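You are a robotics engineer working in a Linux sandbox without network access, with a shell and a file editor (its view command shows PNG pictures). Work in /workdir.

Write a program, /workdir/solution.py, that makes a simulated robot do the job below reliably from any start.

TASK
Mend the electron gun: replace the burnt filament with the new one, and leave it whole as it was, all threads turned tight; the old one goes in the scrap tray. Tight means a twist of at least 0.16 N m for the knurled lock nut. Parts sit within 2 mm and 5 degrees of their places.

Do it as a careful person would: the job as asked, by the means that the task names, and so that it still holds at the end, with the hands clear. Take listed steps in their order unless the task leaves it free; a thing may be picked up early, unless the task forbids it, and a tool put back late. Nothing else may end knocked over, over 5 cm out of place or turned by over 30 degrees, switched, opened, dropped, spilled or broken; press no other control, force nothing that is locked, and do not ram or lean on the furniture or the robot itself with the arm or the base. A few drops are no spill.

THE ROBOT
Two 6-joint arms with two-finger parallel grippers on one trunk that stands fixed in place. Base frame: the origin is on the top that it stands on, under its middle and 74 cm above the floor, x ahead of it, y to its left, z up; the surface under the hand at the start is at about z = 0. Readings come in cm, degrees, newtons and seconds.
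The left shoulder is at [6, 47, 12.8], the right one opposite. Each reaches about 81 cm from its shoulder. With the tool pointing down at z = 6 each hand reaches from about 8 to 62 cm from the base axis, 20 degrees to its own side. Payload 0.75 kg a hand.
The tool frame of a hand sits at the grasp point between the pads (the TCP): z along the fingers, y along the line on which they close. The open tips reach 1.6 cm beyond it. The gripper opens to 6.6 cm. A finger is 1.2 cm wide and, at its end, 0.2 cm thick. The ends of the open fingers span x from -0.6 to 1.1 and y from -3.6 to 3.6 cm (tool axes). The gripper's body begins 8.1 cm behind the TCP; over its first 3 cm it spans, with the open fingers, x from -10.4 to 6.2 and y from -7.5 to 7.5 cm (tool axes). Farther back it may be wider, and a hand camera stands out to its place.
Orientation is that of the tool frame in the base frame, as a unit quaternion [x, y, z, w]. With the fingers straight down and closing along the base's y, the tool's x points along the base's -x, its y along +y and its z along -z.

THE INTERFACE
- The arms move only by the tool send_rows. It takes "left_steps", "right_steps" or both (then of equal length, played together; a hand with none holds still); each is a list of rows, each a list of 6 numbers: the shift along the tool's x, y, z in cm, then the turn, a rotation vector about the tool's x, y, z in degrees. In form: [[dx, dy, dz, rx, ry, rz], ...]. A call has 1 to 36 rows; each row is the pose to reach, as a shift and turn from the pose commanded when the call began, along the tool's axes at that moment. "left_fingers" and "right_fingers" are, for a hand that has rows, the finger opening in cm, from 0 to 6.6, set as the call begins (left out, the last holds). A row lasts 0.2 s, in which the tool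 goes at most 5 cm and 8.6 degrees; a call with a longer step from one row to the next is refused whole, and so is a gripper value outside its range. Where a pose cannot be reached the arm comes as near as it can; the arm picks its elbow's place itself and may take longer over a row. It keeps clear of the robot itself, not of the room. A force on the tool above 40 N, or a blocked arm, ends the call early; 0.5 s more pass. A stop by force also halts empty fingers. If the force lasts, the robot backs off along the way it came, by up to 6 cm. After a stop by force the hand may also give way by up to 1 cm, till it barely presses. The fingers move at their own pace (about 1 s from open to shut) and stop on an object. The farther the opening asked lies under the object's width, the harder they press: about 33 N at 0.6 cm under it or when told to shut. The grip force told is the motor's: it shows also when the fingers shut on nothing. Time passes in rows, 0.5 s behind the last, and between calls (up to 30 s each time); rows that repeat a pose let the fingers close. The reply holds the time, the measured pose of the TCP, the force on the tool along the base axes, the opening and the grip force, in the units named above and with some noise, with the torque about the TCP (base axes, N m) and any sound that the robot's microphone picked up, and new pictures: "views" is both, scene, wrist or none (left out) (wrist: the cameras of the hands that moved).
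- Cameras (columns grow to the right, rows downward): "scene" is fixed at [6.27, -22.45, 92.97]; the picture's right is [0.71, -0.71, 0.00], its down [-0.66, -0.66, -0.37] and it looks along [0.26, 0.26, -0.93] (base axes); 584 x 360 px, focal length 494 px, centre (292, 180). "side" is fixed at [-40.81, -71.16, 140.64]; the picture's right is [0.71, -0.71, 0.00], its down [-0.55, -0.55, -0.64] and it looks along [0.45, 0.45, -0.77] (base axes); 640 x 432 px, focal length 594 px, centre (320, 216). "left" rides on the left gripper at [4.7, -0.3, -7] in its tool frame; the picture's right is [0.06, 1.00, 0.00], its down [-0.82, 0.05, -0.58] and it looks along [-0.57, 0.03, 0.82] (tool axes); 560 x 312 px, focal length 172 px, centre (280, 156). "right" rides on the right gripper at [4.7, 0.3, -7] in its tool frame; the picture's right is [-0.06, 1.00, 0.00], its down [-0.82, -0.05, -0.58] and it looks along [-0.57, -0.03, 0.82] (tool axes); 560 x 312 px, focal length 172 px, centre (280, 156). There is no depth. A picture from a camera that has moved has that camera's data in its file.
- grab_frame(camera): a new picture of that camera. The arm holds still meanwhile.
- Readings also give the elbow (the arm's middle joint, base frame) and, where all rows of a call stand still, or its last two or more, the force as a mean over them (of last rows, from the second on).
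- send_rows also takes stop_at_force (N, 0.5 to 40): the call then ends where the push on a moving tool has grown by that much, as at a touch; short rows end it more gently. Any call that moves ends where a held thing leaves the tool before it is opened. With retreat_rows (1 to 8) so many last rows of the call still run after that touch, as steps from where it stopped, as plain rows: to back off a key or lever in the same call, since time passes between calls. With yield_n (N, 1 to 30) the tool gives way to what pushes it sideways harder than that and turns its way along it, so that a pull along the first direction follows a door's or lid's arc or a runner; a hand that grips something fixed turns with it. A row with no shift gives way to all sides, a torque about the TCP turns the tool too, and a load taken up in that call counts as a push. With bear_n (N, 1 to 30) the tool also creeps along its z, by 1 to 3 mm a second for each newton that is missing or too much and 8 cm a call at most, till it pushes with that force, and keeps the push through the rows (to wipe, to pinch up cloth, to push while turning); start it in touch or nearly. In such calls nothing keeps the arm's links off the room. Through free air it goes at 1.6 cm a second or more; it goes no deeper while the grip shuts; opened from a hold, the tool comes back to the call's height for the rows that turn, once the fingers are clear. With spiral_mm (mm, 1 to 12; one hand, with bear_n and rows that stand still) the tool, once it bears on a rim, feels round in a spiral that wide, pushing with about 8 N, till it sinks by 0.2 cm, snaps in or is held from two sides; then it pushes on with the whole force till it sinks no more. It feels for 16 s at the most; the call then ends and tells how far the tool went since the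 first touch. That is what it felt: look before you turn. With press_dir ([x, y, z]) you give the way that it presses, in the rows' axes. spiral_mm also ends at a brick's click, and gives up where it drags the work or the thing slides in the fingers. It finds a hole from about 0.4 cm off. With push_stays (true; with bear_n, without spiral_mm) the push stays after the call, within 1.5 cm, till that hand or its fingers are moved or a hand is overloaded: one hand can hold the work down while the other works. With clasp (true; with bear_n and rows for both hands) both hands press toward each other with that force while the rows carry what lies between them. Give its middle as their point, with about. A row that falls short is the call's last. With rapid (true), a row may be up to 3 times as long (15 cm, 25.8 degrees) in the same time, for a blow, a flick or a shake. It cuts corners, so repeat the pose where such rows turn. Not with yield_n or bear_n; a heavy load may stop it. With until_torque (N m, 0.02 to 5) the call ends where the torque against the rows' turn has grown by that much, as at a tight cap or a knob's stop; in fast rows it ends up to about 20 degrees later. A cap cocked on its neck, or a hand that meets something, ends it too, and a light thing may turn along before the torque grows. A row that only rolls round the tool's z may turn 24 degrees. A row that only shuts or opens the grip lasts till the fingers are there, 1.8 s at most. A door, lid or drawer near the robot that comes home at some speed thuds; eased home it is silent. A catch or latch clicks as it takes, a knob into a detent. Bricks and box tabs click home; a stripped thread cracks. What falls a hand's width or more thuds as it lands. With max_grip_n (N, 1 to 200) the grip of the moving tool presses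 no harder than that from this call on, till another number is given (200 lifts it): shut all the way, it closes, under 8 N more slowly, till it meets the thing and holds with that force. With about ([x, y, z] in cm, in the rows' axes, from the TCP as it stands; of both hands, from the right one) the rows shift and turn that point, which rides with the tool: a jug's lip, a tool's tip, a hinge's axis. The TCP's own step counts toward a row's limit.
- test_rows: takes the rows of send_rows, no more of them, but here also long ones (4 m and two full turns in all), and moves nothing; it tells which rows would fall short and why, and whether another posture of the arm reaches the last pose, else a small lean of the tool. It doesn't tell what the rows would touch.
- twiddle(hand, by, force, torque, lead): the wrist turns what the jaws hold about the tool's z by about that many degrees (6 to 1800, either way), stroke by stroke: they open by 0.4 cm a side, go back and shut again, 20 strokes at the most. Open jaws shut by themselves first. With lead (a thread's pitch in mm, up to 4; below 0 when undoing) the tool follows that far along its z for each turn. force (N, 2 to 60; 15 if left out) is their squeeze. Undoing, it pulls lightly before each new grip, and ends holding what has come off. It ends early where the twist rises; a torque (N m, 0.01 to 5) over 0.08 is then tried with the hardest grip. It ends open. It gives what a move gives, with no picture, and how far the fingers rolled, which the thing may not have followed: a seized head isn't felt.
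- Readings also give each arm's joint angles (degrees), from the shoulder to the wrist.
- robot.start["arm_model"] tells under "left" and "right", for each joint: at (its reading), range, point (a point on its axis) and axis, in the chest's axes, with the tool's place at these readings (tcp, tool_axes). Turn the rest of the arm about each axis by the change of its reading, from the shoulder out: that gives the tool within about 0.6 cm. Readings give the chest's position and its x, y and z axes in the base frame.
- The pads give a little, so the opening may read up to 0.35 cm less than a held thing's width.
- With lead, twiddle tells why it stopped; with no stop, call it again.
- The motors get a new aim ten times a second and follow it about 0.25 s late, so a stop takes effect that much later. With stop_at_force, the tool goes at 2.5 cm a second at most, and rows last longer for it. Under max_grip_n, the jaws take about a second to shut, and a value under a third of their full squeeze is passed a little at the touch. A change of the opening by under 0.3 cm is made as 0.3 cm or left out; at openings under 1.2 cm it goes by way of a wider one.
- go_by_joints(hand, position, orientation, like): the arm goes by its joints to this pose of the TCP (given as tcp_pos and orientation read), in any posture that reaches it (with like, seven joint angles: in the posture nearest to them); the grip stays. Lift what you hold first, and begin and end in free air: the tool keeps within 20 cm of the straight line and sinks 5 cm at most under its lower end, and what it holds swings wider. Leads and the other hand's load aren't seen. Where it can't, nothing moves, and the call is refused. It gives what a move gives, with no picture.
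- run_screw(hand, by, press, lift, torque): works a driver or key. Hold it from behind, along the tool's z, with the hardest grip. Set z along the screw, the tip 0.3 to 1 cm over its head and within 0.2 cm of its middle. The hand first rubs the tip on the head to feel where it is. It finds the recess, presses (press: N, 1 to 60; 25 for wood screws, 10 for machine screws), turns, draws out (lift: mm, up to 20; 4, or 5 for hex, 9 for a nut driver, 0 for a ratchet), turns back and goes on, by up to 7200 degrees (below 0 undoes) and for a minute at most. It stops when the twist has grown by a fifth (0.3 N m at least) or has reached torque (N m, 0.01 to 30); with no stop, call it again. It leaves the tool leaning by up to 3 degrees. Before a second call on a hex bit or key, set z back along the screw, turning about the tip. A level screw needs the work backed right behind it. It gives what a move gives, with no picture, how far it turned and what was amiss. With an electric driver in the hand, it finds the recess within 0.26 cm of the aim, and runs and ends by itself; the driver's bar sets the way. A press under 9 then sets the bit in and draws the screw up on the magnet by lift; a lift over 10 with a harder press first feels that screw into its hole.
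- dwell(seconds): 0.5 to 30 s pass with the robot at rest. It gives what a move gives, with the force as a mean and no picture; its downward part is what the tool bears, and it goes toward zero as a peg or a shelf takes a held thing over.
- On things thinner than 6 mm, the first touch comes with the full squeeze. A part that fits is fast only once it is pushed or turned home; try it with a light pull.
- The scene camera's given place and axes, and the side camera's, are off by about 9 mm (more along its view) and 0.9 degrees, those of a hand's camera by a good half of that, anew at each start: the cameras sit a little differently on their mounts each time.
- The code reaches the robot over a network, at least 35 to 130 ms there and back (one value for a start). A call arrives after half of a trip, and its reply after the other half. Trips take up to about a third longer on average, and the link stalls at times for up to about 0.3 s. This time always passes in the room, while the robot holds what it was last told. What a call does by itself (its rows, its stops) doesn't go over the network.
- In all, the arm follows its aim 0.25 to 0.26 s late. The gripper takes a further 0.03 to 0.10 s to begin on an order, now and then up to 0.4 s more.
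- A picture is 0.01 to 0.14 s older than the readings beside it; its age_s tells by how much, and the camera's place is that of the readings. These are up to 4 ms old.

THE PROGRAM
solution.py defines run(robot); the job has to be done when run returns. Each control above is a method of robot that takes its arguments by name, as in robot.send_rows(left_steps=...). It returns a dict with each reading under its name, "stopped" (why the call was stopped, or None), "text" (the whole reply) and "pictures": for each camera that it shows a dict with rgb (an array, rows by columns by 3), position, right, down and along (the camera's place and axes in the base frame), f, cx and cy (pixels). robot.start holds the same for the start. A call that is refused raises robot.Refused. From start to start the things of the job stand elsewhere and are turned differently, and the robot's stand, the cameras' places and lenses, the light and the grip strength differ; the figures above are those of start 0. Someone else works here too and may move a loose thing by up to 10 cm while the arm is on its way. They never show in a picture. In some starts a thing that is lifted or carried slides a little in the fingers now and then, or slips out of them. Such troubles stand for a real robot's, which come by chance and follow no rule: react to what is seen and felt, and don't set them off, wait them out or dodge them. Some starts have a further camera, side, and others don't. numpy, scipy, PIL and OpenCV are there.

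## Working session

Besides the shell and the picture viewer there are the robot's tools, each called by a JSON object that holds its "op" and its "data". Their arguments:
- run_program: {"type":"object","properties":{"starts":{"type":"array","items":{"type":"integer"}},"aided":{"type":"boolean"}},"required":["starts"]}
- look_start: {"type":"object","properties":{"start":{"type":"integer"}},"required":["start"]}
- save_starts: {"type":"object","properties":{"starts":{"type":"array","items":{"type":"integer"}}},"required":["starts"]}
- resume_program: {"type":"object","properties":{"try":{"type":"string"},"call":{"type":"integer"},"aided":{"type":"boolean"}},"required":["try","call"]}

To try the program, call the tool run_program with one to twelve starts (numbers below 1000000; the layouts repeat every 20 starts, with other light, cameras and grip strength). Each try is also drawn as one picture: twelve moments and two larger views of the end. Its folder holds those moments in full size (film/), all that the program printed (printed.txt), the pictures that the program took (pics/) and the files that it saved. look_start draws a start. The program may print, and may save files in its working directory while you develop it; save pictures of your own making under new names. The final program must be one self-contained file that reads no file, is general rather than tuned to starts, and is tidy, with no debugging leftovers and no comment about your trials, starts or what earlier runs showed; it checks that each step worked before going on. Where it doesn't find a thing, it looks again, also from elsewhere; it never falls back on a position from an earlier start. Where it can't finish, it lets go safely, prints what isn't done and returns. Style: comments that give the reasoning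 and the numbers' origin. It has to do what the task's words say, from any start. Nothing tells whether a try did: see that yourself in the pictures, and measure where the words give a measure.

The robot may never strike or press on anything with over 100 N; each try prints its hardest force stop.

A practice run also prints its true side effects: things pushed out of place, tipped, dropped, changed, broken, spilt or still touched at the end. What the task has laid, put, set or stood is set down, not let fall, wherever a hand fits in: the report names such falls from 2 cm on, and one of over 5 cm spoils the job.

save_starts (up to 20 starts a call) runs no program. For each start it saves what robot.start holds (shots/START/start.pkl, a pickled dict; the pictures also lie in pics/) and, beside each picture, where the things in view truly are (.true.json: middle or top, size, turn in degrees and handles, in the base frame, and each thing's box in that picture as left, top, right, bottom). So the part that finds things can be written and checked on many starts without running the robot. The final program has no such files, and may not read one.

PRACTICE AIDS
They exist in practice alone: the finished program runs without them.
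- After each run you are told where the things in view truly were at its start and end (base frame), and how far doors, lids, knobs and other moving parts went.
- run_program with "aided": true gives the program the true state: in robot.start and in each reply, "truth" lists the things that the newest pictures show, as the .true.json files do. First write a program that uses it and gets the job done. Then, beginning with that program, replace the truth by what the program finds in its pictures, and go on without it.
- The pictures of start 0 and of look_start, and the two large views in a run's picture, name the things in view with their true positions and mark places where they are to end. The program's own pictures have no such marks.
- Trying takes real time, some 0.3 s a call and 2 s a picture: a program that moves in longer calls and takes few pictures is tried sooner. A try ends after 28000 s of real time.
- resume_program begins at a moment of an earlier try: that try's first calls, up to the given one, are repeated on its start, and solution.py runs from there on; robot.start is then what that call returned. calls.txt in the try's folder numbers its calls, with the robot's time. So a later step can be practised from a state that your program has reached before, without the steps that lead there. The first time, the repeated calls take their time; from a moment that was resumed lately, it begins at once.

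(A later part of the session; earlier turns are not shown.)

```bash
cd /workdir; ls dev; cat dev/mk.sh; cat /tmp/sub.py; wc -l dev/*.py; cat dev/h_job.py
```

```text
a_head.py
b_arm.py
build.sh
c_view.py
d_shape.py
e_parts.py
f_calib.py
g_room.py
h_job.py
holdcheck.py
k_run.py
log.py
mk.sh
mont.py
old
replay.py
t_drop.txt
t_drop2.txt
tags.py
trace.py
x_dev.py
y_dbg.py
#!/bin/bash
# dev build of the real program (with logging); mk.sh final strips the debugging lines
cd /workdir
if [ "$1" = final ]; then cat dev/[a-k]_*.py | grep -v '#D$' > solution.py; else cat dev/[a-k]_*.py dev/log.py dev/y_dbg.py $1 > solution.py; fi
python3 -m py_compile solution.py && rm -rf __pycache__
def sub(f,*pairs):
    s=open('/workdir/dev/'+f).read()
    for a,b in pairs:
        assert s.count(a)==1,(f,a,s.count(a))
        s=s.replace(a,b)
    open('/workdir/dev/'+f,'w').write(s)
    65 dev/a_head.py
   287 dev/b_arm.py
   147 dev/c_view.py
   172 dev/d_shape.py
    67 dev/e_parts.py
   143 dev/f_calib.py
   265 dev/g_room.py
   842 dev/h_job.py
    26 dev/holdcheck.py
    21 dev/k_run.py
    20 dev/log.py
    27 dev/mont.py
    30 dev/replay.py
     7 dev/tags.py
    13 dev/trace.py
    50 dev/x_dev.py
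    58 dev/y_dbg.py
  2240 total


# ------------------------------------------------------------------ the job

TURNS, THREAD = 4, 0.4  # the nut's travel on its thread, in turns and in cm
SWING = 135             # the wrist turns this far either way; after 270 degrees a new grip centres the hand anew
CAPTURE = 0.07          # a bore finds what it goes over from this far off
PITCH = (-35, 50)       # pitched farther, the gripper's body would come down on the mat
OBLIQUE = 0.3           # a part whose axis points along the fingers' line by more than this turns as they shut
# What each part goes over.
UNDER = {NEW: POST, PAIR: NEW, COLLAR: NEW, SPACER: COLLAR, GRID_CAP: PAIR, NUT: GRID_CAP, DUST_CAP: GRID_CAP}
# After a fall, the collar and its spacer may still be together, or either may hide the other.
RING_ORDERS = [(PAIR,), (COLLAR, SPACER), (SPACER, COLLAR)]
# Where the parts wait, ahead of the gun and aside: the first ones farthest, so that none is carried over another.
PARKING = {DUST_CAP: (-6, 23), NUT: (3, 23), GRID_CAP: (-6, 13), PAIR: (3, 13)}


def next_offset(caught):
    """Where to aim, relative to the sighted place, after a part has caught at these offsets."""
    spots = 0.025 * (np.indices((29, 29)).reshape(2, -1).T - 14)

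    def near(offset, reach):
        return np.exp(-((spots - offset) ** 2).sum(1) / (2 * reach ** 2))

    odds = near(0, 0.1)         # the sighting errs by about 1 mm
    for offset in caught:
        odds = odds * (1 - 0.65 * near(offset, CAPTURE))
    return max(spots, key=lambda spot: odds @ near(spot, CAPTURE))


def near_any(xy, others, reach):
    return any(np.linalg.norm(xy - other) < reach for other in others)


def settled(fit, z):
    """A pose that is nearly upright at the height z, made exactly so: glare puts fits up to 3 mm off in height."""
    if fit.tilt < 8 and abs(fit.p[2] - z) < 0.35:
        return Fit(at(fit.p, z), turn(UP * fit.yaw), fit.swell)
    return fit


def leaning(part, axis):
    """How far a part leans away from the hand's camera, in degrees; its axis is given in the tool's frame."""
    return wrap(np.degrees(np.arctan2(-axis[0], -axis[2])), 180 if part is SPACER else 360)


def askew(part, fit, R):
    """A cost: a leaning part is best taken along the line that it fell about, so that a pitch rights it."""
    axis = fit.R[:, 2] @ R
    lean = leaning(part, axis)
    if abs(axis[1]) > OBLIQUE:
        return 4 + max(0, fit.tilt - PITCH[1]) / 10     # it has to be set down and taken once more
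    return 40 * axis[1] ** 2 + abs(lean - np.clip(lean, *PITCH)) / 10 - axis[0] * (fit.tilt < TOPPLED)


class Job:
    def __init__(self, robot):
        self.robot = robot
        self.right, self.left = Arm(robot, "right"), Arm(robot, "left")
        self.room = self.survey = None
        self.held = None        # (arm, part, its pose in the tool's frame)
        self.sound = None       # the part that was last seen to sit right on the gun
        self.rings = (PAIR,)    # as which pieces, and in which order, the collar and its spacer are taken
        self.resting = set()
        self.misses = []        # the places and headings at which the fingers have missed a part
        self.elsewhere = False  # whether a fallen part that seemed to lie on the gun could not be taken there
        self.bad_spots = []     # the places at which setting down has failed
        # A repeated survey looks from higher up (cm) and turned (degrees), so that other screws show.
        self.outlooks = itertools.cycle([(0, 0), (2, 15), (4, -15)])

    # -------------------------------------------------------------- getting about

    def holds(self, arm):
        return self.held is not None and self.held[0] is arm

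    def rise(self, arm, z):
        """Up to a height; where the arm's reach or the camera's pole is in the way, aslant."""
        p, R = arm.pose
        outward = at(p, 0) * max(0, 12 / np.linalg.norm(p[:2]) - 1) * 2
        if z > p[2]:
            arm.move(arm.reachable(at(p + outward, z), R))

    def straighten(self, arm):
        """A pitched hand sweeps a wide cone as it turns, so it is set upright first."""
        p, R = arm.pose
        if pitched(R):
            R = upright(heading(R))
            arm.move(arm.reachable(p, R), R)

    def rest(self, arm):
        """Send an arm to its own side, out of the other's way and out of the scene camera's."""
        if arm not in self.resting:
            if arm.pose[0][2] < 16:
                self.rise(arm, 17)
            self.straighten(arm)
            arm.move([22, -38 * arm.sign, 25], upright(0))
            self.resting.add(arm)

    def use(self, arm):
        self.rest(self.left if arm is self.right else self.right)
        self.resting.discard(arm)

    def travel(self, arm, p, R, fingers=None):
        """Go to a pose, no higher than it takes to pass over the gun and the loose things."""
        self.use(arm)
        here = arm.pose[0]
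        far = np.linalg.norm((p - here)[:2]) > 9
        hanging = TIP
        if self.holds(arm):
            hanging, fingers = self.held[1].grip + self.held[1].foot, None

        def level(point):
            return self.room.ground(point) + hanging + (1.7 if far else 1.0)

        turns = abs(wrap(heading(R) - heading(arm.pose[1]))) > 20
        if far or turns or self.room.from_gun(np.linspace(here, p, 30)).min() < 10:
            if here[2] < level(here) - 0.4:
                self.rise(arm, level(here))
            if far or turns:
                self.straighten(arm)
            carry = upright(heading(R)) if pitched(R) and (far or turns) else R
            if far or turns or p[2] < level(p) - 0.4:
                arm.move(arm.reachable(at(p, max(p[2], level(p))), carry), carry, fingers, step=2.2, level=level)
        if np.linalg.norm(p - arm.pose[0]) > 0.5 or not (far or turns) or pitched(R):
            arm.move(p, R, fingers)

    def look_from(self, arm, p, R):
        """A picture from a pose, or from as near it as the arm reaches."""
        self.travel(arm, arm.reachable(p, R), R, OPEN)
        return self.look(arm)

    def arm_for(self, xy, liked=None):
        """The liked arm if the place is well within its reach, else the nearer one."""
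        def distance(arm):
            return np.linalg.norm(xy[:2] - arm.points[1, :2])

        return liked if liked and distance(liked) < 55 else min((self.right, self.left), key=distance)

    def best_turn(self, arm, point, opening, cost=lambda R: 0.0, pitches=(0,)):
        """The tool axes R that have most room at point(R), show most and cost least."""
        options = []
        for yaw, pitch in itertools.product(range(-180, 180, 10), pitches):
            R = upright(yaw, pitch)
            p = point(R)
            if arm.can_work(p, R):
                hidden = self.room.hides(p[:2], p + R @ arm.mount[0])
                crowding = self.room.crowding(p, R, opening) * (5 if pitch else 1)
                options.append((crowding + 3 * hidden + cost(R) + (yaw / 300) ** 2, yaw, pitch))
        if not options:
            raise Unreachable(f"the {arm.side} arm cannot reach {np.round(point(DOWN), 1)}")
        return upright(*min(options)[1:])

    # -------------------------------------------------------------- calibration

    def find_gun(self):
        xy = find_dust_cap(self.scene())
        if xy is None and "side" in self.robot.start["pictures"]:
            xy = find_dust_cap(View(self.robot.grab_frame(camera="side")["pictures"]["side"]))
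        for x, y in itertools.product((25, 15), (-8, 5)):
            if xy is None:
                self.use(self.right)
                self.right.move([x, y, 25], upright(0))
                xy = find_dust_cap(self.right.look())
        if xy is None:
            raise Trouble("the gun was not found")
        return xy

    def calibrate(self):
        """Find the gun, and learn from it where the hands and their cameras truly are."""
        self.room = None
        self.survey = survey = Survey(self.find_gun())
        # Shifts from the gun's foot, and turns about z, y and x. The turns tell the camera's
        # mount from the joints; the first poses stay high, as the arm may still be 2 cm off.
        poses = [((-1, 0, 19), 0, 0, 0), ((-2, 0, 15), 0, 0, 0), ((0, 0, 13.5), 60, 0, 0),
                 ((0, 0, 13), 125, 0, 0), ((0, 0, 14), 30, 0, -15), ((0, 0, 13), -85, 0, 0),
                 ((-1, 0, 15), 0, 15, 0), ((-3, 0, 14), 0, -15, 0), ((-1, -9, 13), 0, 0, 0),
                 ((-3, -11, 8), 0, 0, 0), ((-3, -10, 15), 0, 0, 0), ((2, 0, 13), 0, 0, 0)]
        higher, turned = next(self.outlooks)
        for arm in (self.left, self.right):
            self.use(arm)
            arm.offset, arm.mount_error, arm.base = np.zeros(6), np.zeros(6), np.zeros(3)
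            views = []
            for shift, yaw, pitch, roll in poses:
                R = turn(UP * (yaw + turned) * arm.sign) @ turn([0, pitch, 0]) @ turn([roll * arm.sign, 0, 0]) @ DOWN
                p = at(survey.xy, higher) + np.multiply(shift, [1, arm.sign, 1])
                # The hand goes down beside the gun only once it knows where that is.
                if arm.solve(p, R) is None or p[2] < 13 and len(survey.own(arm)) < 3:
                    continue
                arm.move(p, R, fingers=OPEN)
                views.append(arm.look())
                survey.use(views[::-1])
            if not survey.sound(arm):
                raise Trouble(f"the {arm.side} hand's pictures do not fit the gun's plate")
            for view in survey.own(arm):
                survey.match_cap(view)
            survey.fit()
        # A light touch on the dust cap tells the height of the fingertips. It may shift the cap,
        # so it comes after all the pictures. The pictures tell that height to 4 mm.
        touch = at(survey.xy, CAP_TOP + TIP)
        for arm in (self.right, self.left):
            self.use(arm)
            arm.move(touch + UP * 3, upright(0), fingers=2.0)
            for _ in range(3):
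                arm.approach(touch, upright(0), above=1.3, tries=1)
                borne = arm.lower(touch[2] - 0.8)
                note('touch', arm.pose[0] - touch, borne, trail(arm, touch[2]))  #D
                if borne and arm.pose[0][2] < touch[2] + 0.5:
                    survey.touches.append((arm, arm.q.copy()))
                    break
            arm.move(touch + UP * 3, fingers=OPEN)
        survey.fit()
        misses = survey.fit()  #D
        for arm in (self.right, self.left):  #D
            note('calib', arm.side, len(survey.sights), len(survey.caps), np.median(misses), misses.max(), survey.xy, survey.cap, survey.yaw, arm.offset, arm.mount_error, arm.base)  #D
        self.room = Room(self.scene(), survey.xy, survey.yaw)

    # -------------------------------------------------------------- looking

    def scene(self):
        for arm in (self.right, self.left):
            self.rest(arm)
        tag('scene')  #D
        view = View(self.robot.grab_frame(camera="scene")["pictures"]["scene"])
        if self.room:
            view.place -= self.room.scene_error
        return view

    def look(self, arm):
        view = arm.look()
        solids = [(GUN_RADIUS, PLATE_TOP, NUT.seat - 0.2), (2.1, PLATE_TOP, POST_TOP - 0.05)]
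        if GRID_CAP in self.room.stack:
            solids.append((GRID_CAP.radius - 0.15, GRID_CAP.seat, GRID_CAP.seat + GRID_CAP.face - 0.1))
        view.blocks.append((Fit(at(self.room.gun, 0)), solids))
        return view

    def on_gun(self, part, arm):
        """Look at the gun's top; the part's pose if it lies there, straight or not."""
        views, above = [], self.room.top + TIP + 1.0
        poses = [(-0.5, above, 0), (4.0, above, 0)]
        if part.foot:
            # The white disc shows against the white post only from low down, where it stands out over its rim.
            poses.insert(0, (-7.5, POST_TOP, 60 * arm.sign))
        for ahead, z, yaw in poses:
            R = upright(yaw)
            tag('gun ' + part.name)  #D
            views.append(self.look_from(arm, at(self.room.gun, z) - ahead * R[:, 0], R))
        floors = np.array([0, 0.6]) + part.seat - part.foot
        fit = locate(part, views, self.room.gun, floors, 0.6)
        note('on gun?', part.name, fit.p - at(self.room.gun, part.seat), fit.tilt, fit.yaw, fit.support, has_colour(part, views, fit), locate.log)  #D
        if fit.support < 0.55:
            other = likeliest(part, views, tumbled(part, views, self.room.gun, floors[1:], 1.5), NUT.seat - 1)
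            note('  tumbled', other and (other.p - at(self.room.gun, part.seat), other.tilt, other.support))  #D
            fit = other if other and other.support > max(0.55, fit.support + 0.1) else fit
        # The gun's own rims can support nearly half of a cap's outline; of a white filament, less may show.
        if fit.support < (0.4 if part.foot else 0.5) or not has_colour(part, views, fit):
            return None
        if part in self.room.fallen and mistaken(part, views, fit, part.seat):
            return None
        self.room.stack[part] = part.span(fit)[1]
        self.room.places.pop(part, None)
        return right_end(part, views, fit) if part in self.room.fallen else fit

    def examine(self, arm, part, xy):
        """Look closely at a place; the part's pose and the pictures if it lies there."""
        room, views = self.room, []
        R = self.best_turn(arm, lambda R: at(xy, 6.5), OPEN)
        for ahead, aside in ((3, -4), (3, 4), (-0.5, 0)):
            p = at(xy, 0) + R @ [-ahead, aside, 0]
            p[2] = max(room.ground(p) + TIP + 1.0, 8.5 if part in room.fallen else 6.5)     # on its side it is higher
            for higher in (0, 3, 6):
                if aside == 0 or room.crowding(arm.reachable(p + UP * higher, R), R, OPEN) < 1:
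                    tag('examine ' + part.name)  #D
                    views.append(self.look_from(arm, p + UP * higher, R))
< truncated lines 326-589 >
... part, hold = self.held
        lean = leaning(part, hold.R[:, 2])
        # No pitch helps with a part that hangs on its head or obliquely; it is taken anew where there is room.
        helps = 8 < abs(lean) < 160 and abs(hold.R[1, 2]) < OBLIQUE and part is not OLD
        pitch = np.clip(lean, *PITCH) if helps else 0
        xy, R = spot if spot and pitch == 0 else self.free_spot(arm, part, pitch)
        self.bad_spots.append(xy)
        self.set_down(xy, 0, R)
        self.bad_spots.pop()

    def put_on(self, under):
        """Lower the held part into its place; `under` is what it goes onto."""
        arm, part, hold = self.held
        gun, seat = self.room.gun, part.seat + (THREAD if part is NUT else 0)
        clear = self.room.top + part.foot + 1.2
        target = Fit(at(gun, POST_TOP if under is POST else under.seat), turn(UP * (self.survey.yaw + 90)))

        def over(yaw, past=0):
            # The tool's pose that holds the part upright and turned to yaw, over its place or past it.
            R = turn(UP * yaw) @ hold.R.T
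            return at(gun, clear) - R @ hold.p - past * unit(R[:, 0] * [1, 1, 0]), R

        def strain(yaw):
            p, R = over(yaw)
            q = arm.solve(p, R)
            if q is None or abs(q[5]) > 166:
                return np.inf
            return abs(wrap(heading(R) - 25 * arm.sign)) / 90 + max(0, 50 - q[2]) / 10

        # A filament's pins fit either way round; the other parts fit at any turn.
        yaw = min(target.yaw, target.yaw + 180, key=strain) if part.foot else -heading(hold.R.T)
        caught = []
        for _ in range(9):
            # One picture shows both the part and its place, so the camera's own error drops out.
            tag('sight ' + part.name)  #D
            view = self.look_from(arm, *over(yaw, 4))
            hold = self.check_hold(view)
            seen = getattr(under, "plain", under).fit([view], target, [0.15, 0.15, 0.02, 0, 0, 1.0, 0.3])
            note('target', seen.p - at(gun, target.p[2]), seen.yaw, seen.support)  #D
            if part in (GRID_CAP, NUT) and seen.support < 0.35 and self.sound is not under:
                raise Trouble(f"the {under.name} has to be seen to first")
            xy = seen.p[:2] if seen.support > 0.55 and part is not DUST_CAP else gun
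            R, offset = over(yaw)[1], next_offset(caught)
            p = at(xy + offset, seat) - R @ hold.p
            self.travel(arm, p + UP * (clear - seat), R)
            miss = arm.approach(p + UP * (part.mouth - seat), R, above=max(0.3, self.room.top - 0.4 - part.mouth) + 0.5)
            arm.lower(p[2] - 0.3)
            note('lowered', part.name, 'off', offset, 'miss', miss[:2], arm.tries, arm.pose[0] - p, 'yaw %.0f' % heading(R))  #D
            note('      ', trail(arm, p[2]))  #D
            # Well inside its guide, a part is let go; drawn back, it could take along what is under it.
            if arm.pose[0][2] - p[2] < (0.25 if part is NUT else 0.55 * (part.mouth - seat)):
                self.room.stack[part] = seat + part.height
                return
            caught.append(offset + miss[:2])
            self.sound = None
            self.lift(arm, p[2] + clear - seat)
        self.park()     # taking it anew also measures it anew
        raise Trouble(f"the {part.name} does not go into its place")

    # -------------------------------------------------------------- the nut

    def regrip(self, arm, wound):
        """Take the nut anew with the wrist wound that far. The other joints keep their aims."""
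        arm.fingers(OPEN)
        low = NUT.seat + THREAD / 2 + NUT.grip - arm.pose[0][2]
        if abs(low) > 0.3:
            arm.shift(UP * 0.7 * low)
        arm.roll(wound - arm.wound, 20)
        if not arm.shut(NUT.width, NUT.width):
            raise Dropped("the fingers lost the lock nut")
        note('regrip', arm.pose[0] - at(self.room.gun, 0), arm.width, arm.force)  #D

    def unscrew(self):
        """Turn the held nut to the left till a light pull lifts it."""
        arm = self.held[0]
        arm.relax()
        for stroke in range(10):
            arm.roll(SWING - arm.wound, 7 if stroke == 0 else 12)
            note('unscrew', stroke, arm.pose[0] - at(self.room.gun, 0))  #D
            if arm.tug():
                return
            self.regrip(arm, -SWING)
        raise Trouble("the lock nut does not come off")

    def nudge(self, arm, part, R, within):
        """Push a cap to the nut's middle along the line of the fingers. False if it was there.

        The arm cannot be set finer than half a millimetre, but the fingers can. So the hand stands
        still, 3 mm to one side, and the nearer finger comes in till the cap is in the middle.
        """
        p = at(self.room.gun, part.seat + part.face - 0.45 + TIP)
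        arm.move(p + UP * 1.5, R, fingers=OPEN)
        gap, pushed = 0.03, False       # the pad's place is known to about this much
        for _ in range(16):
            tag('centre')  #D
            view = self.look(arm)
            tips = view.tcp + TIP * view.tool[:, 2]
            nut, cap = ((seen.fit([view], Fit(at(p, seen.seat)), [0.3, 0.3, 0.05, 0, 0, 0, 0.3]).p - tips) @ R[:, 1]
                        for seen in (NUT, part))
            side = np.sign(cap - nut)
            note('  centre %.0f' % heading(R), 'hand', 10 * nut, 'z', view.tcp[2] - p[2], 'cap', 10 * (cap - nut), gap)  #D
            if abs(cap - nut) < within:
                break
            if side * nut < 0.1 or abs(view.tcp[2] - p[2]) > 0.3:
                arm.approach(p - 0.3 * side * R[:, 1], R, within=0.1, tries=3)
                arm.relax()
                gap = 0.03
                continue
            arm.fingers(part.width + 2 * (side * nut + gap))
            arm.fingers(OPEN)
            gap, pushed = gap - 0.025, True
        return pushed

    def centre(self, arm, part, within):
        """Centre a cap on the nut, along two lines in turn, till one of them needs no more push."""
        for count, yaw in enumerate((90, 0, 90, 0)):
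            if not self.nudge(arm, part, upright(yaw), within) and count:
                break

    def screw_down(self, by):
        """Turn the held nut to the right, by that much at most. True if it got tight.

        The wrist's friction shows in the torque, so the twist is what it has beyond that of the
        free run. The twist is over 0.2 N m in the last ten degrees, where the wrist creeps; then
        the nut stops hard. The turn ends at 0.38 N m, well before the fingers slip.
        """
        arm = self.held[0]
        friction, turned, creep, loaded = [0.14], 0.0, 0, 0
        arm.relax()
        trace = []  #D
        while turned < by - 3 or creep:
            if arm.wound < (-SWING - 25 if creep else -SWING + 5):
                self.regrip(arm, SWING)
            before = arm.wound
            if creep:
                arm.roll(-0.7, 1)
            elif arm.roll(-min(105, SWING + arm.wound, by - turned), 3, until_torque=0.18):
                friction.append(arm.torque[2])
            else:
                creep = 20
            turned += before - arm.wound
            twist = arm.torque[2] - np.median(friction)
            trace.append('%.0f/%.2f' % (turned, twist))  #D
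            loaded += twist > 0.18
            creep = max(creep - 1, 4 * (twist > 0.18))
            if twist > 0.38 or loaded > 30:
                note('tight', np.median(friction), *trace)  #D
                return True
        note('not tight', np.median(friction), *trace)  #D
        return False

    def tighten(self):
        """Run the held nut down to its seat.

        The grid cap has half a millimetre of play in the nut. If it touches the nut's lip, the
        nut runs on past its seat and at last drags the cap and the filament round. So the cap is
        centred before the last stroke, and that stroke is taken back if it finds no seat.
        """
        arm = self.held[0]
        if self.screw_down(TURNS * 360 - 170):
            raise Trouble("the lock nut jams on its thread")
        for _ in range(3):
            self.release()
            self.centre(arm, GRID_CAP, 0.015)
            self.grasp(arm, NUT, Fit(at(self.room.gun, NUT.seat)), upright(heading(arm.pose[1]) + SWING - arm.wound))
            if self.screw_down(2 * SWING - 10):
                return
            arm.roll(2 * SWING - 10, 12)
        if not self.screw_down(TURNS * 360):
            raise Trouble("the lock nut does not get tight")

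    # -------------------------------------------------------------- the steps

    def remove(self, part):
        """Take a part off the gun, or from where it fell, and stand it on the mat."""
        room = self.room
        for _ in range(10):
            piece = next((piece for piece in self.pieces(part) if piece in room.stack or piece in room.fallen), None)
            if self.held:
                self.park()
            elif piece is None:
                return
            else:
                # The place is found first, so that the part can be carried straight there, and low.
                spot = None if piece in room.fallen else self.free_spot(self.right, piece)
                self.take(piece, self.right)
                self.park(spot if self.holds(self.right) else None)
        raise Trouble(f"the {part.name} does not stand up")

    def sight_tray(self, arm, xy):
        """Look from above at where the scrap tray was seen, till two looks agree; gives its middle."""
        for _ in range(3):
            R = self.best_turn(arm, lambda R: at(xy, TRAY_RIM), 4)
            tag('tray')  #D
            before, xy = xy, find_tray(self.look_from(arm, at(xy, 15) - R[:, 0] * 1.5, R))
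            note('tray', before, xy)  #D
            if xy is None:
                break
            if np.linalg.norm(xy - before) < 2:
                self.room.tray = xy
                return xy
        raise Trouble("the scrap tray is no longer where it was")

    def discard(self):
        """Set the burnt filament down in the scrap tray. The tray is sighted first, so that it is carried low."""
        xy = next((xy for xy in map(find_tray, self.vantages()) if xy is not None), None)
        if xy is None:
            raise Trouble("the scrap tray was not found")
        xy = self.sight_tray(self.arm_for(xy), xy)
        self.take(OLD, self.arm_for(xy))
        arm = self.held[0]
        R = self.best_turn(arm, lambda R: at(xy, TRAY_RIM), 4)
        tag('lowtray')  #D
        view = self.look_from(arm, at(xy, TRAY_RIM + PIN + OLD.grip + 2), R)
        self.check_hold(view)
        floor = at(xy, TRAY_FLOOR) + 3 * circle(48)
        note('tray floor', share_of(view, floor[view.shows(floor)], "brass"))  #D
        if share_of(view, floor[view.shows(floor)], "brass") < 0.85:
            xy = self.sight_tray(arm, xy)
        self.set_down(xy, TRAY_FLOOR, R)
        if np.linalg.norm(self.sight_tray(arm, xy) - self.room.places[OLD]) > 3:
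            raise Trouble("the burnt filament is not in the scrap tray")

    def sits(self, part, arm):
        """Look whether a part sits right on the gun. Till the nut centres them, those under it have some play."""
        fit = self.on_gun(part, arm)
        if fit is None and part.foot:       # one camera may be blinded by the white parts
            fit = self.on_gun(part, self.left if arm is self.right else self.right)
        T(self, part)  #D
        play = 0.2 if part is DUST_CAP else 0.4
        if fit is None or fit.tilt > 5 or abs(fit.p[2] - part.seat) > 0.25 or self.room.from_gun(fit.p) > play:
            return False
        self.sound = part
        self.room.fallen.discard(part)
        return True

    def mount(self, part):
        """Put a part on the gun, and see that it sits right."""
        room, under = self.room, UNDER[part]
        if part is PAIR and PAIR not in self.rings:
            if room.fallen.issuperset(self.rings):
                self.remove(PAIR)
            self.mount(SPACER)
            room.stack[PAIR] = max(room.stack.pop(piece) for piece in self.rings)
            self.rings, self.sound = (PAIR,), PAIR
        if self.held and self.held[1] is not part:
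            self.park()
        if self.sound is part or (not self.held and part in room.stack and part not in (NUT, DUST_CAP)
                                  and self.sits(part, self.right)):
            return
        # A mishap may have upset what lies under it. Under the dust cap, the nut holds all fast.
        if self.sound is not under and part not in (NEW, DUST_CAP):
            if self.held or part in room.stack:
                self.remove(part)
            self.mount(under)
        self.obtain(part, None if part is NEW else self.right)
        arm = self.held[0]
        self.put_on(under)
        self.sound = None
        if part is NUT:
            self.tighten()
        self.release()
        if part is DUST_CAP:
            self.centre(arm, part, 0.04)        # it has 3 mm of play, which is more than it may be off
        if not self.sits(part, arm):
            raise Trouble(f"the {part.name} does not sit right")

    def recover(self, trouble):
        """After a failed step: let go of what is lost or fast, and get the hands clear."""
        if self.held:
            arm, part, _ = self.held
            room, apart = self.room, self.room.from_gun(arm.pose[0])
            if isinstance(trouble, Dropped):
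                self.held = None
                self.lose(part, arm.pose[0][:2], over_gun=apart < 9)    # the hand has gone on a little since
            elif apart < 5 and part is NUT and not arm.tug():
                room.stack.setdefault(part, NUT.seat + THREAD + NUT.height)
                self.release()
        for arm in (self.right, self.left):
            if arm not in self.resting:
                if not self.holds(arm):
                    arm.fingers(max(arm.width + 1.1, 4.0))
                self.lift(arm, arm.pose[0][2] + 3 * (self.room is None or self.room.from_gun(arm.pose[0]) < 5))
                self.rise(arm, 8 if self.holds(arm) else 14)

    def persist(self, step, *arguments):
        """Try a step up to twelve times. Each try begins with a look, so it copes with moved things."""
        failure = None
        for _ in range(12):
            try:
                if failure:
                    self.recover(failure)
                return step(*arguments)
            except FAULTS as trouble:
                print(f"Hitch: {trouble}.")
                note('HITCH', trouble)  #D
                failure = trouble
        raise failure

    def withdraw(self, trouble):
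        """Stand what is held on the mat, and take the hands away."""
        with contextlib.suppress(*FAULTS):
            self.recover(trouble)
        for step in (lambda: self.held and self.park(), lambda: self.rest(self.right), lambda: self.rest(self.left)):
            with contextlib.suppress(*FAULTS):
                self.persist(step)
```

```bash
cd /workdir; sed -n 255,535p dev/h_job.py
```

```text
        if fit.support < (0.4 if part.foot else 0.5) or not has_colour(part, views, fit):
            return None
        if part in self.room.fallen and mistaken(part, views, fit, part.seat):
            return None
        self.room.stack[part] = part.span(fit)[1]
        self.room.places.pop(part, None)
        return right_end(part, views, fit) if part in self.room.fallen else fit

    def examine(self, arm, part, xy):
        """Look closely at a place; the part's pose and the pictures if it lies there."""
        room, views = self.room, []
        R = self.best_turn(arm, lambda R: at(xy, 6.5), OPEN)
        for ahead, aside in ((3, -4), (3, 4), (-0.5, 0)):
            p = at(xy, 0) + R @ [-ahead, aside, 0]
            p[2] = max(room.ground(p) + TIP + 1.0, 8.5 if part in room.fallen else 6.5)     # on its side it is higher
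            for higher in (0, 3, 6):
                if aside == 0 or room.crowding(arm.reachable(p + UP * higher, R), R, OPEN) < 1:
                    tag('examine ' + part.name)  #D
                    views.append(self.look_from(arm, p + UP * higher, R))
                    break
        fit = room.identify(part, views, xy)
        note('examined', part.name, xy, room.log, fit and 'p %s t%.0f y%.0f s%.2f e%d' % (fit.p.round(2), fit.tilt, fit.yaw, fit.support, fit.evidence))  #D
        return fit and (fit, views)

    def vantages(self):
        """Pictures of the whole bench: from the scene camera, then from both hands."""
        yield self.scene()
        for arm in (self.right, self.left):
            for x, y, yaw in ((-6, -7, 0), (5, -14, 60), (2, -4, 120)):
                tag('vantage')  #D
                with contextlib.suppress(Unreachable):
                    yield self.look_from(arm, at(self.room.gun + [x, y * arm.sign], 20), upright(yaw * arm.sign))

    def candidates(self, part):
        places = self.room.places
        if part in places:
            yield places.pop(part)
        for view in self.vantages():
            yield from [xy for xy in self.room.sightings(view, part) if not near_any(xy, places.values(), 2.5)][:3]

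    def pieces(self, part):
        return self.rings if part is PAIR else (part,)

    def miss(self, part):
        """A part was not found, so it may be on the gun after all, or the collar and spacer are not as thought."""
        room = self.room
        if part in RINGS:
            for piece in self.rings:
                room.stack.pop(piece, None)
                room.places.pop(piece, None)
            part, self.rings = PAIR, RING_ORDERS[(RING_ORDERS.index(self.rings) + 1) % len(RING_ORDERS)]
        for piece in self.pieces(part):
            room.stack.setdefault(piece, max(room.top, piece.seat + piece.height))
            room.fallen.add(piece)

    def find(self, part, liked):
        """Search the bench for a part; gives the arm that is to take it, its pose and its pictures."""
        tried = []
        for xy in self.candidates(part):
            arm = self.arm_for(xy, liked)
            if near_any(xy, tried, 1.2):
                continue
            tried.append(xy)
            try:
                found = self.examine(arm, part, xy)
            except Trouble:     # a place that the hand cannot get to must not end the search
                self.rise(arm, 14)
                continue
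            if found:
                self.room.places[part] = part.middle(found[0])[:2]
                self.room.stack.pop(part, None)
                return (arm, *found)
        self.miss(part)
        raise Trouble(f"the {part.name} was not found")

    # -------------------------------------------------------------- taking

    def grasp(self, arm, part, fit, R):
        """Shut the fingers on a part, after a last look that it is still there."""
        opening, goal = part.width + 1.4, part.grip_point(fit, R)
        bite = TIP - part.grip + part.face      # how far the fingertips pass the part's face
        self.travel(arm, at(goal, part.span(fit)[1] + TIP + 0.8), R, opening)
        tag('pre ' + part.name)  #D
        view = self.look(arm)
        before = fit.p  #D
        fit = best(part.fit([view], fit, [0.5, 0.5, 0.02, 0.5, 0.5, 5 * part.foot, 0.3], guess=guess)
                   for guess in (fit, part.slide(view, fit, 0.7)))
        note('pre', part.name, fit.p - before, fit.yaw, fit.support, 'yaw %.0f' % heading(R), pitched(R))  #D
        if fit.support < 0.4:
            raise Trouble(f"the {part.name} is no longer where it was")
        goal = part.grip_point(fit, R)
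        arm.approach(goal + UP * bite, R, within=0.05, tries=3)
        for _ in range(3):
            if arm.pose[0][2] > goal[2] + 0.15 and not arm.presses():
                arm.shift(UP * (goal[2] - arm.pose[0][2]))
        miss = arm.pose[0] - goal  #D
        # The fingers may also meet a toppled grid cap at its flange, which is 4.5 mm wider.
        least, most = part.width, part.width + 0.3 * (fit.tilt > 8)
        if abs(fit.R[:, 2] @ R[:, 1]) > OBLIQUE:
            least, most = part.face, most + 0.4
        if arm.pose[0][2] > goal[2] + 0.4 or not arm.shut(least, most):
            note('missed', miss, arm.width)  #D
            raise Trouble(f"the fingers missed the {part.name}")
        tag('shut ' + part.name)  #D
        view = self.look(arm)
        # The pads have centred the part between them; its height is still known.
        aside = (part.middle(fit) - view.tcp) @ view.tool[:, 1]
        start = Fit(fit.p - aside * view.tool[:, 1], fit.R, fit.swell)
        fit = part.fit([view], start, [0.2, 0.1, 0.02, 0.5, 1.0, 5 * part.foot, 0.3], view.tool)
        self.held = arm, part, fit.within(view.tcp, view.tool)
        note('gripped', part.name, 'miss', miss, 'w', arm.width, 'in hand', self.held[2].p, angles(self.held[2].R @ DOWN), fit.swell, fit.support)  #D

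    def lift(self, arm, z):
        """Straight up to a height, slowly enough not to drag along what the part sat on."""
        p, R = arm.pose
        if z > p[2]:
            arm.move(arm.reachable(at(p, z), R), R, step=0.5)

    def check_hold(self, view):
        """Measure anew how the part lies in the fingers, as it may have slid."""
        arm, part, hold = self.held
        before = hold.carried(view.tcp, view.tool)
        fit = part.fit([view], before, [0.2, 0.1, 0.02, 0.3, 0.7, 5 * part.foot, 0.3], view.tool)
        if fit.support < 0.75 * hold.support or np.linalg.norm(fit.p - before.p) > 0.06:
            note('SLID?', (fit.p - before.p) @ view.tool, fit.support, hold.support)  #D
            guesses = [part.slide(view, before.moved(np.r_[0, 0, z, 0, tilt, 0, 0], view.tool), 0.6)
                       for z in (0, 0.4) for tilt in (0, -10, 10)]
            fit = best(part.fit([view], before, [0.4, 0.1, 0.4, 1, 8, 8 * part.foot, 0.12], view.tool, guess)
                       for guess in guesses)
        view.blocks.append((fit, [(part.radius + 0.35, -0.1, part.height)]))
        hold = fit.within(view.tcp, view.tool)
        note('hold', hold.p, angles(hold.R @ DOWN), hold.swell, hold.support)  #D
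        self.held = arm, part, hold
        # The collar makes up over an eighth of what shows; without it, the pads sink in a little more.
        if part is PAIR and cover(PAIR, view, fit, COLLAR.colour) < (0.12 if arm.width < arm.gripped - 0.08 else 0.05):
            self.held = (arm, SPACER, Fit(hold.place(UP * COLLAR.face), hold.R, hold.swell, hold.support))
            self.rings = (SPACER, COLLAR)
            self.lose(COLLAR, arm.pose[0][:2], over_gun=True)
            raise Trouble("the collar has fallen out from under its spacer")
        return hold

    def lose(self, part, xy, over_gun):
        """Note that a part has fallen near xy; if that may be over the gun, all that is on it is in doubt."""
        self.room.places[part] = xy
        self.room.fallen.add(part)
        if over_gun:
            self.room.stack.setdefault(part, self.room.top + part.height + part.foot)
            self.sound = None

    def take_off(self, arm, part, fit):
        """Lift a part off the gun."""
        # The nut is taken with the wrist wound up for a whole stroke.
        R = upright(heading(arm.pose[1]) - SWING - arm.wound if part is NUT else 0)
        if fit.tilt > 8:
            R = self.best_turn(arm, lambda R: part.grip_point(fit, R), part.width, lambda R: askew(part, fit, R))
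        self.elsewhere = part in self.room.fallen
        self.grasp(arm, part, settled(fit, part.seat), R)
        self.elsewhere = False
        if part is NUT and (fit.tilt < 8 or not arm.tug()):
            self.unscrew()
        del self.room.stack[part]
        self.sound, low = None, part.span(fit)[0]
        self.lift(arm, arm.pose[0][2] + max(self.room.top - low, 0) + 1.0)

    def fetch(self, part, liked):
        """Find a part on the bench and lift it."""
        arm, fit, views = self.find(part, liked)
        fit = settled(settled(fit, part.foot), PLATE_TOP + part.foot)
        opening, middle, clutter = part.width + 1.4, part.middle(fit), Clutter()
        for view in views:
            clutter.add(view, middle + 1.1 * (fit.place(part.hull) - middle))
        # Points in the two fingers, 5 mm and 2 cm behind their tips.
        fingers = np.array([(x, side * (opening / 2 + y * (0.2 + 0.37 * h)), TIP - h)
                            for x in (-0.7, 0, 0.7) for y in (0, 1.2) for h in (0.5, 2) for side in (-1, 1)])

        def cost(R):
            points = part.grip_point(fit, R) + fingers @ R.T
            on_plate = np.any((self.room.from_plate(points) < 0.15) & (points[:, 2] < PLATE_TOP + 0.4))
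            missed = sum(np.linalg.norm(p - middle) < 2 and abs(wrap(yaw - heading(R), 180)) < 25
                         for p, yaw in self.misses)
            return 10 * clutter.share(points) + 20 * (on_plate + missed) + askew(part, fit, R)

        # A part on its head needs the hand's whole range of pitch to get onto its side.
        pitches = (0, PITCH[0]) if fit.tilt > 110 and part is not OLD else (0,)
        R = self.best_turn(arm, lambda R: part.grip_point(fit, R), opening, cost, pitches)
        self.misses.append((middle, heading(R)))
        self.grasp(arm, part, fit, R)
        self.misses.clear()
        del self.room.places[part]
        self.lift(arm, arm.pose[0][2] + 2.5)

    def take(self, part, liked):
        """Get a part into a hand, from the gun or from wherever it lies."""
        if self.held and self.held[1] is not part:
            self.park()
        if self.held is None and part in self.room.stack and not self.elsewhere:
            arm = liked or self.right
            fit = self.on_gun(part, arm)
            if fit is None:
                self.room.fallen.add(part)
            else:
                self.take_off(arm, part, fit)
        if self.held is None:
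            self.elsewhere = False
            self.fetch(part, liked)

    def obtain(self, part, liked):
        """Get a part into a hand the right way up. Setting it down with the hand pitched rights it."""
        for _ in range(6):
            self.take(part, liked)
            # A filament rests at a slant on its pins and its rim, and is put in with the hand pitched.
            axis = self.held[2].R[:, 2]
            if abs(axis[1]) < 0.17 and abs(leaning(part, axis)) < (FALLEN + 8 if part.foot else 10):
                return
            self.park()
        raise Trouble(f"the {part.name} does not stand up")

    # -------------------------------------------------------------- setting down

    def release(self):
        arm, part, hold = self.held
        arm.relax()
        arm.fingers(arm.width + 1.1)
        self.held = None
        self.lift(arm, part.span(hold.carried(*arm.pose))[1] + TIP + 1.0)

    def set_down(self, xy, floor, R):
        """Set the held part down with the hand turned as R."""
        arm, part, hold = self.held
        self.travel(arm, at(xy, floor + part.foot + part.grip + 3), R)
        tag('down ' + part.name)  #D
        hold = self.check_hold(self.look(arm))
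        fit = hold.carried(np.zeros(3), R)
        if fit.tilt < 8:
            R = turn(np.degrees(np.cross(fit.R[:, 2], UP))) @ R     # the part is to stand upright
            fit = hold.carried(np.zeros(3), R)
        # What comes down first is the part or a corner of the fingertips.
        p = at(xy - part.middle(fit)[:2], floor - min(part.span(fit)[0], TIP * R[2, 2] - 0.6 * abs(R[2, 0])))
        arm.approach(p, R, above=1.0, tries=1)
        for _ in range(2):
            arm.lower(p[2] - 0.8)
            note('set', part.name, fit.tilt, arm.pose[0] - p, trail(arm, p[2]))  #D
            if arm.pose[0][2] < p[2] + 0.6:
                break
        else:
            raise Trouble(f"something is in the way of the {part.name}")
        self.room.places[part] = part.middle(hold.carried(*arm.pose))[:2]
        self.room.stack.pop(part, None)
        self.room.fallen = self.room.fallen - {part} if fit.tilt < 8 else self.room.fallen | {part}
        self.release()

    def free_spot(self, arm, part, pitch=0.0):
        """Look for bare mat beside the gun, with room for a hand of that pitch; gives the place and the hand's turn."""
        room = self.room
        ahead, aside = PARKING.get(part, (-2, 18))
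        spots = [np.array([x, y]) for x in np.arange(-12, 9.5, 1.5) for y in np.arange(13, 34, 1.5)]
        spots = np.array(sorted(spots, key=lambda spot: np.linalg.norm(spot - [ahead, aside])))
        around = np.vstack([circle(int(6 * r)) * r * [0.8, 1, 1] for r in np.arange(0.5, 5, 0.6)]) + UP
        turns = [upright(yaw, pitch) for yaw in ((0, 45, -45, 90, -90, 135, -135) if abs(pitch) > 15 else (0,))]
        clutter = Clutter()
        for xy in sorted(room.gun + spots * [1, -arm.sign], key=lambda xy: room.read(room.to_thing, xy)[0] < 4):
            points = at(xy - [0.5, 0], 0) + around
            taken = near_any(xy, room.places.values(), 7.4) or near_any(xy, self.bad_spots, 2.5)
            if taken or clutter.share(points) > 0.015:
                continue
            for R in turns:
                p = at(xy, part.grip)
                if room.crowding(p, R, OPEN) > 0 or not arm.can_work(p, R):
                    continue
                tag('park ' + part.name)  #D
                view = self.look_from(arm, at(xy + [3, 7 * arm.sign], 14), upright(0))
                if self.holds(arm):
                    self.check_hold(view)
                clutter.add(view)
                note('park', xy, heading(R), pitch, view.shows(points).mean(), clutter.share(points))  #D
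                if clutter.share(points) <= 0.015:
                    return xy, R
                break
        raise Trouble(f"there is no free place for the {part.name}")

    def park(self, spot=None):
```

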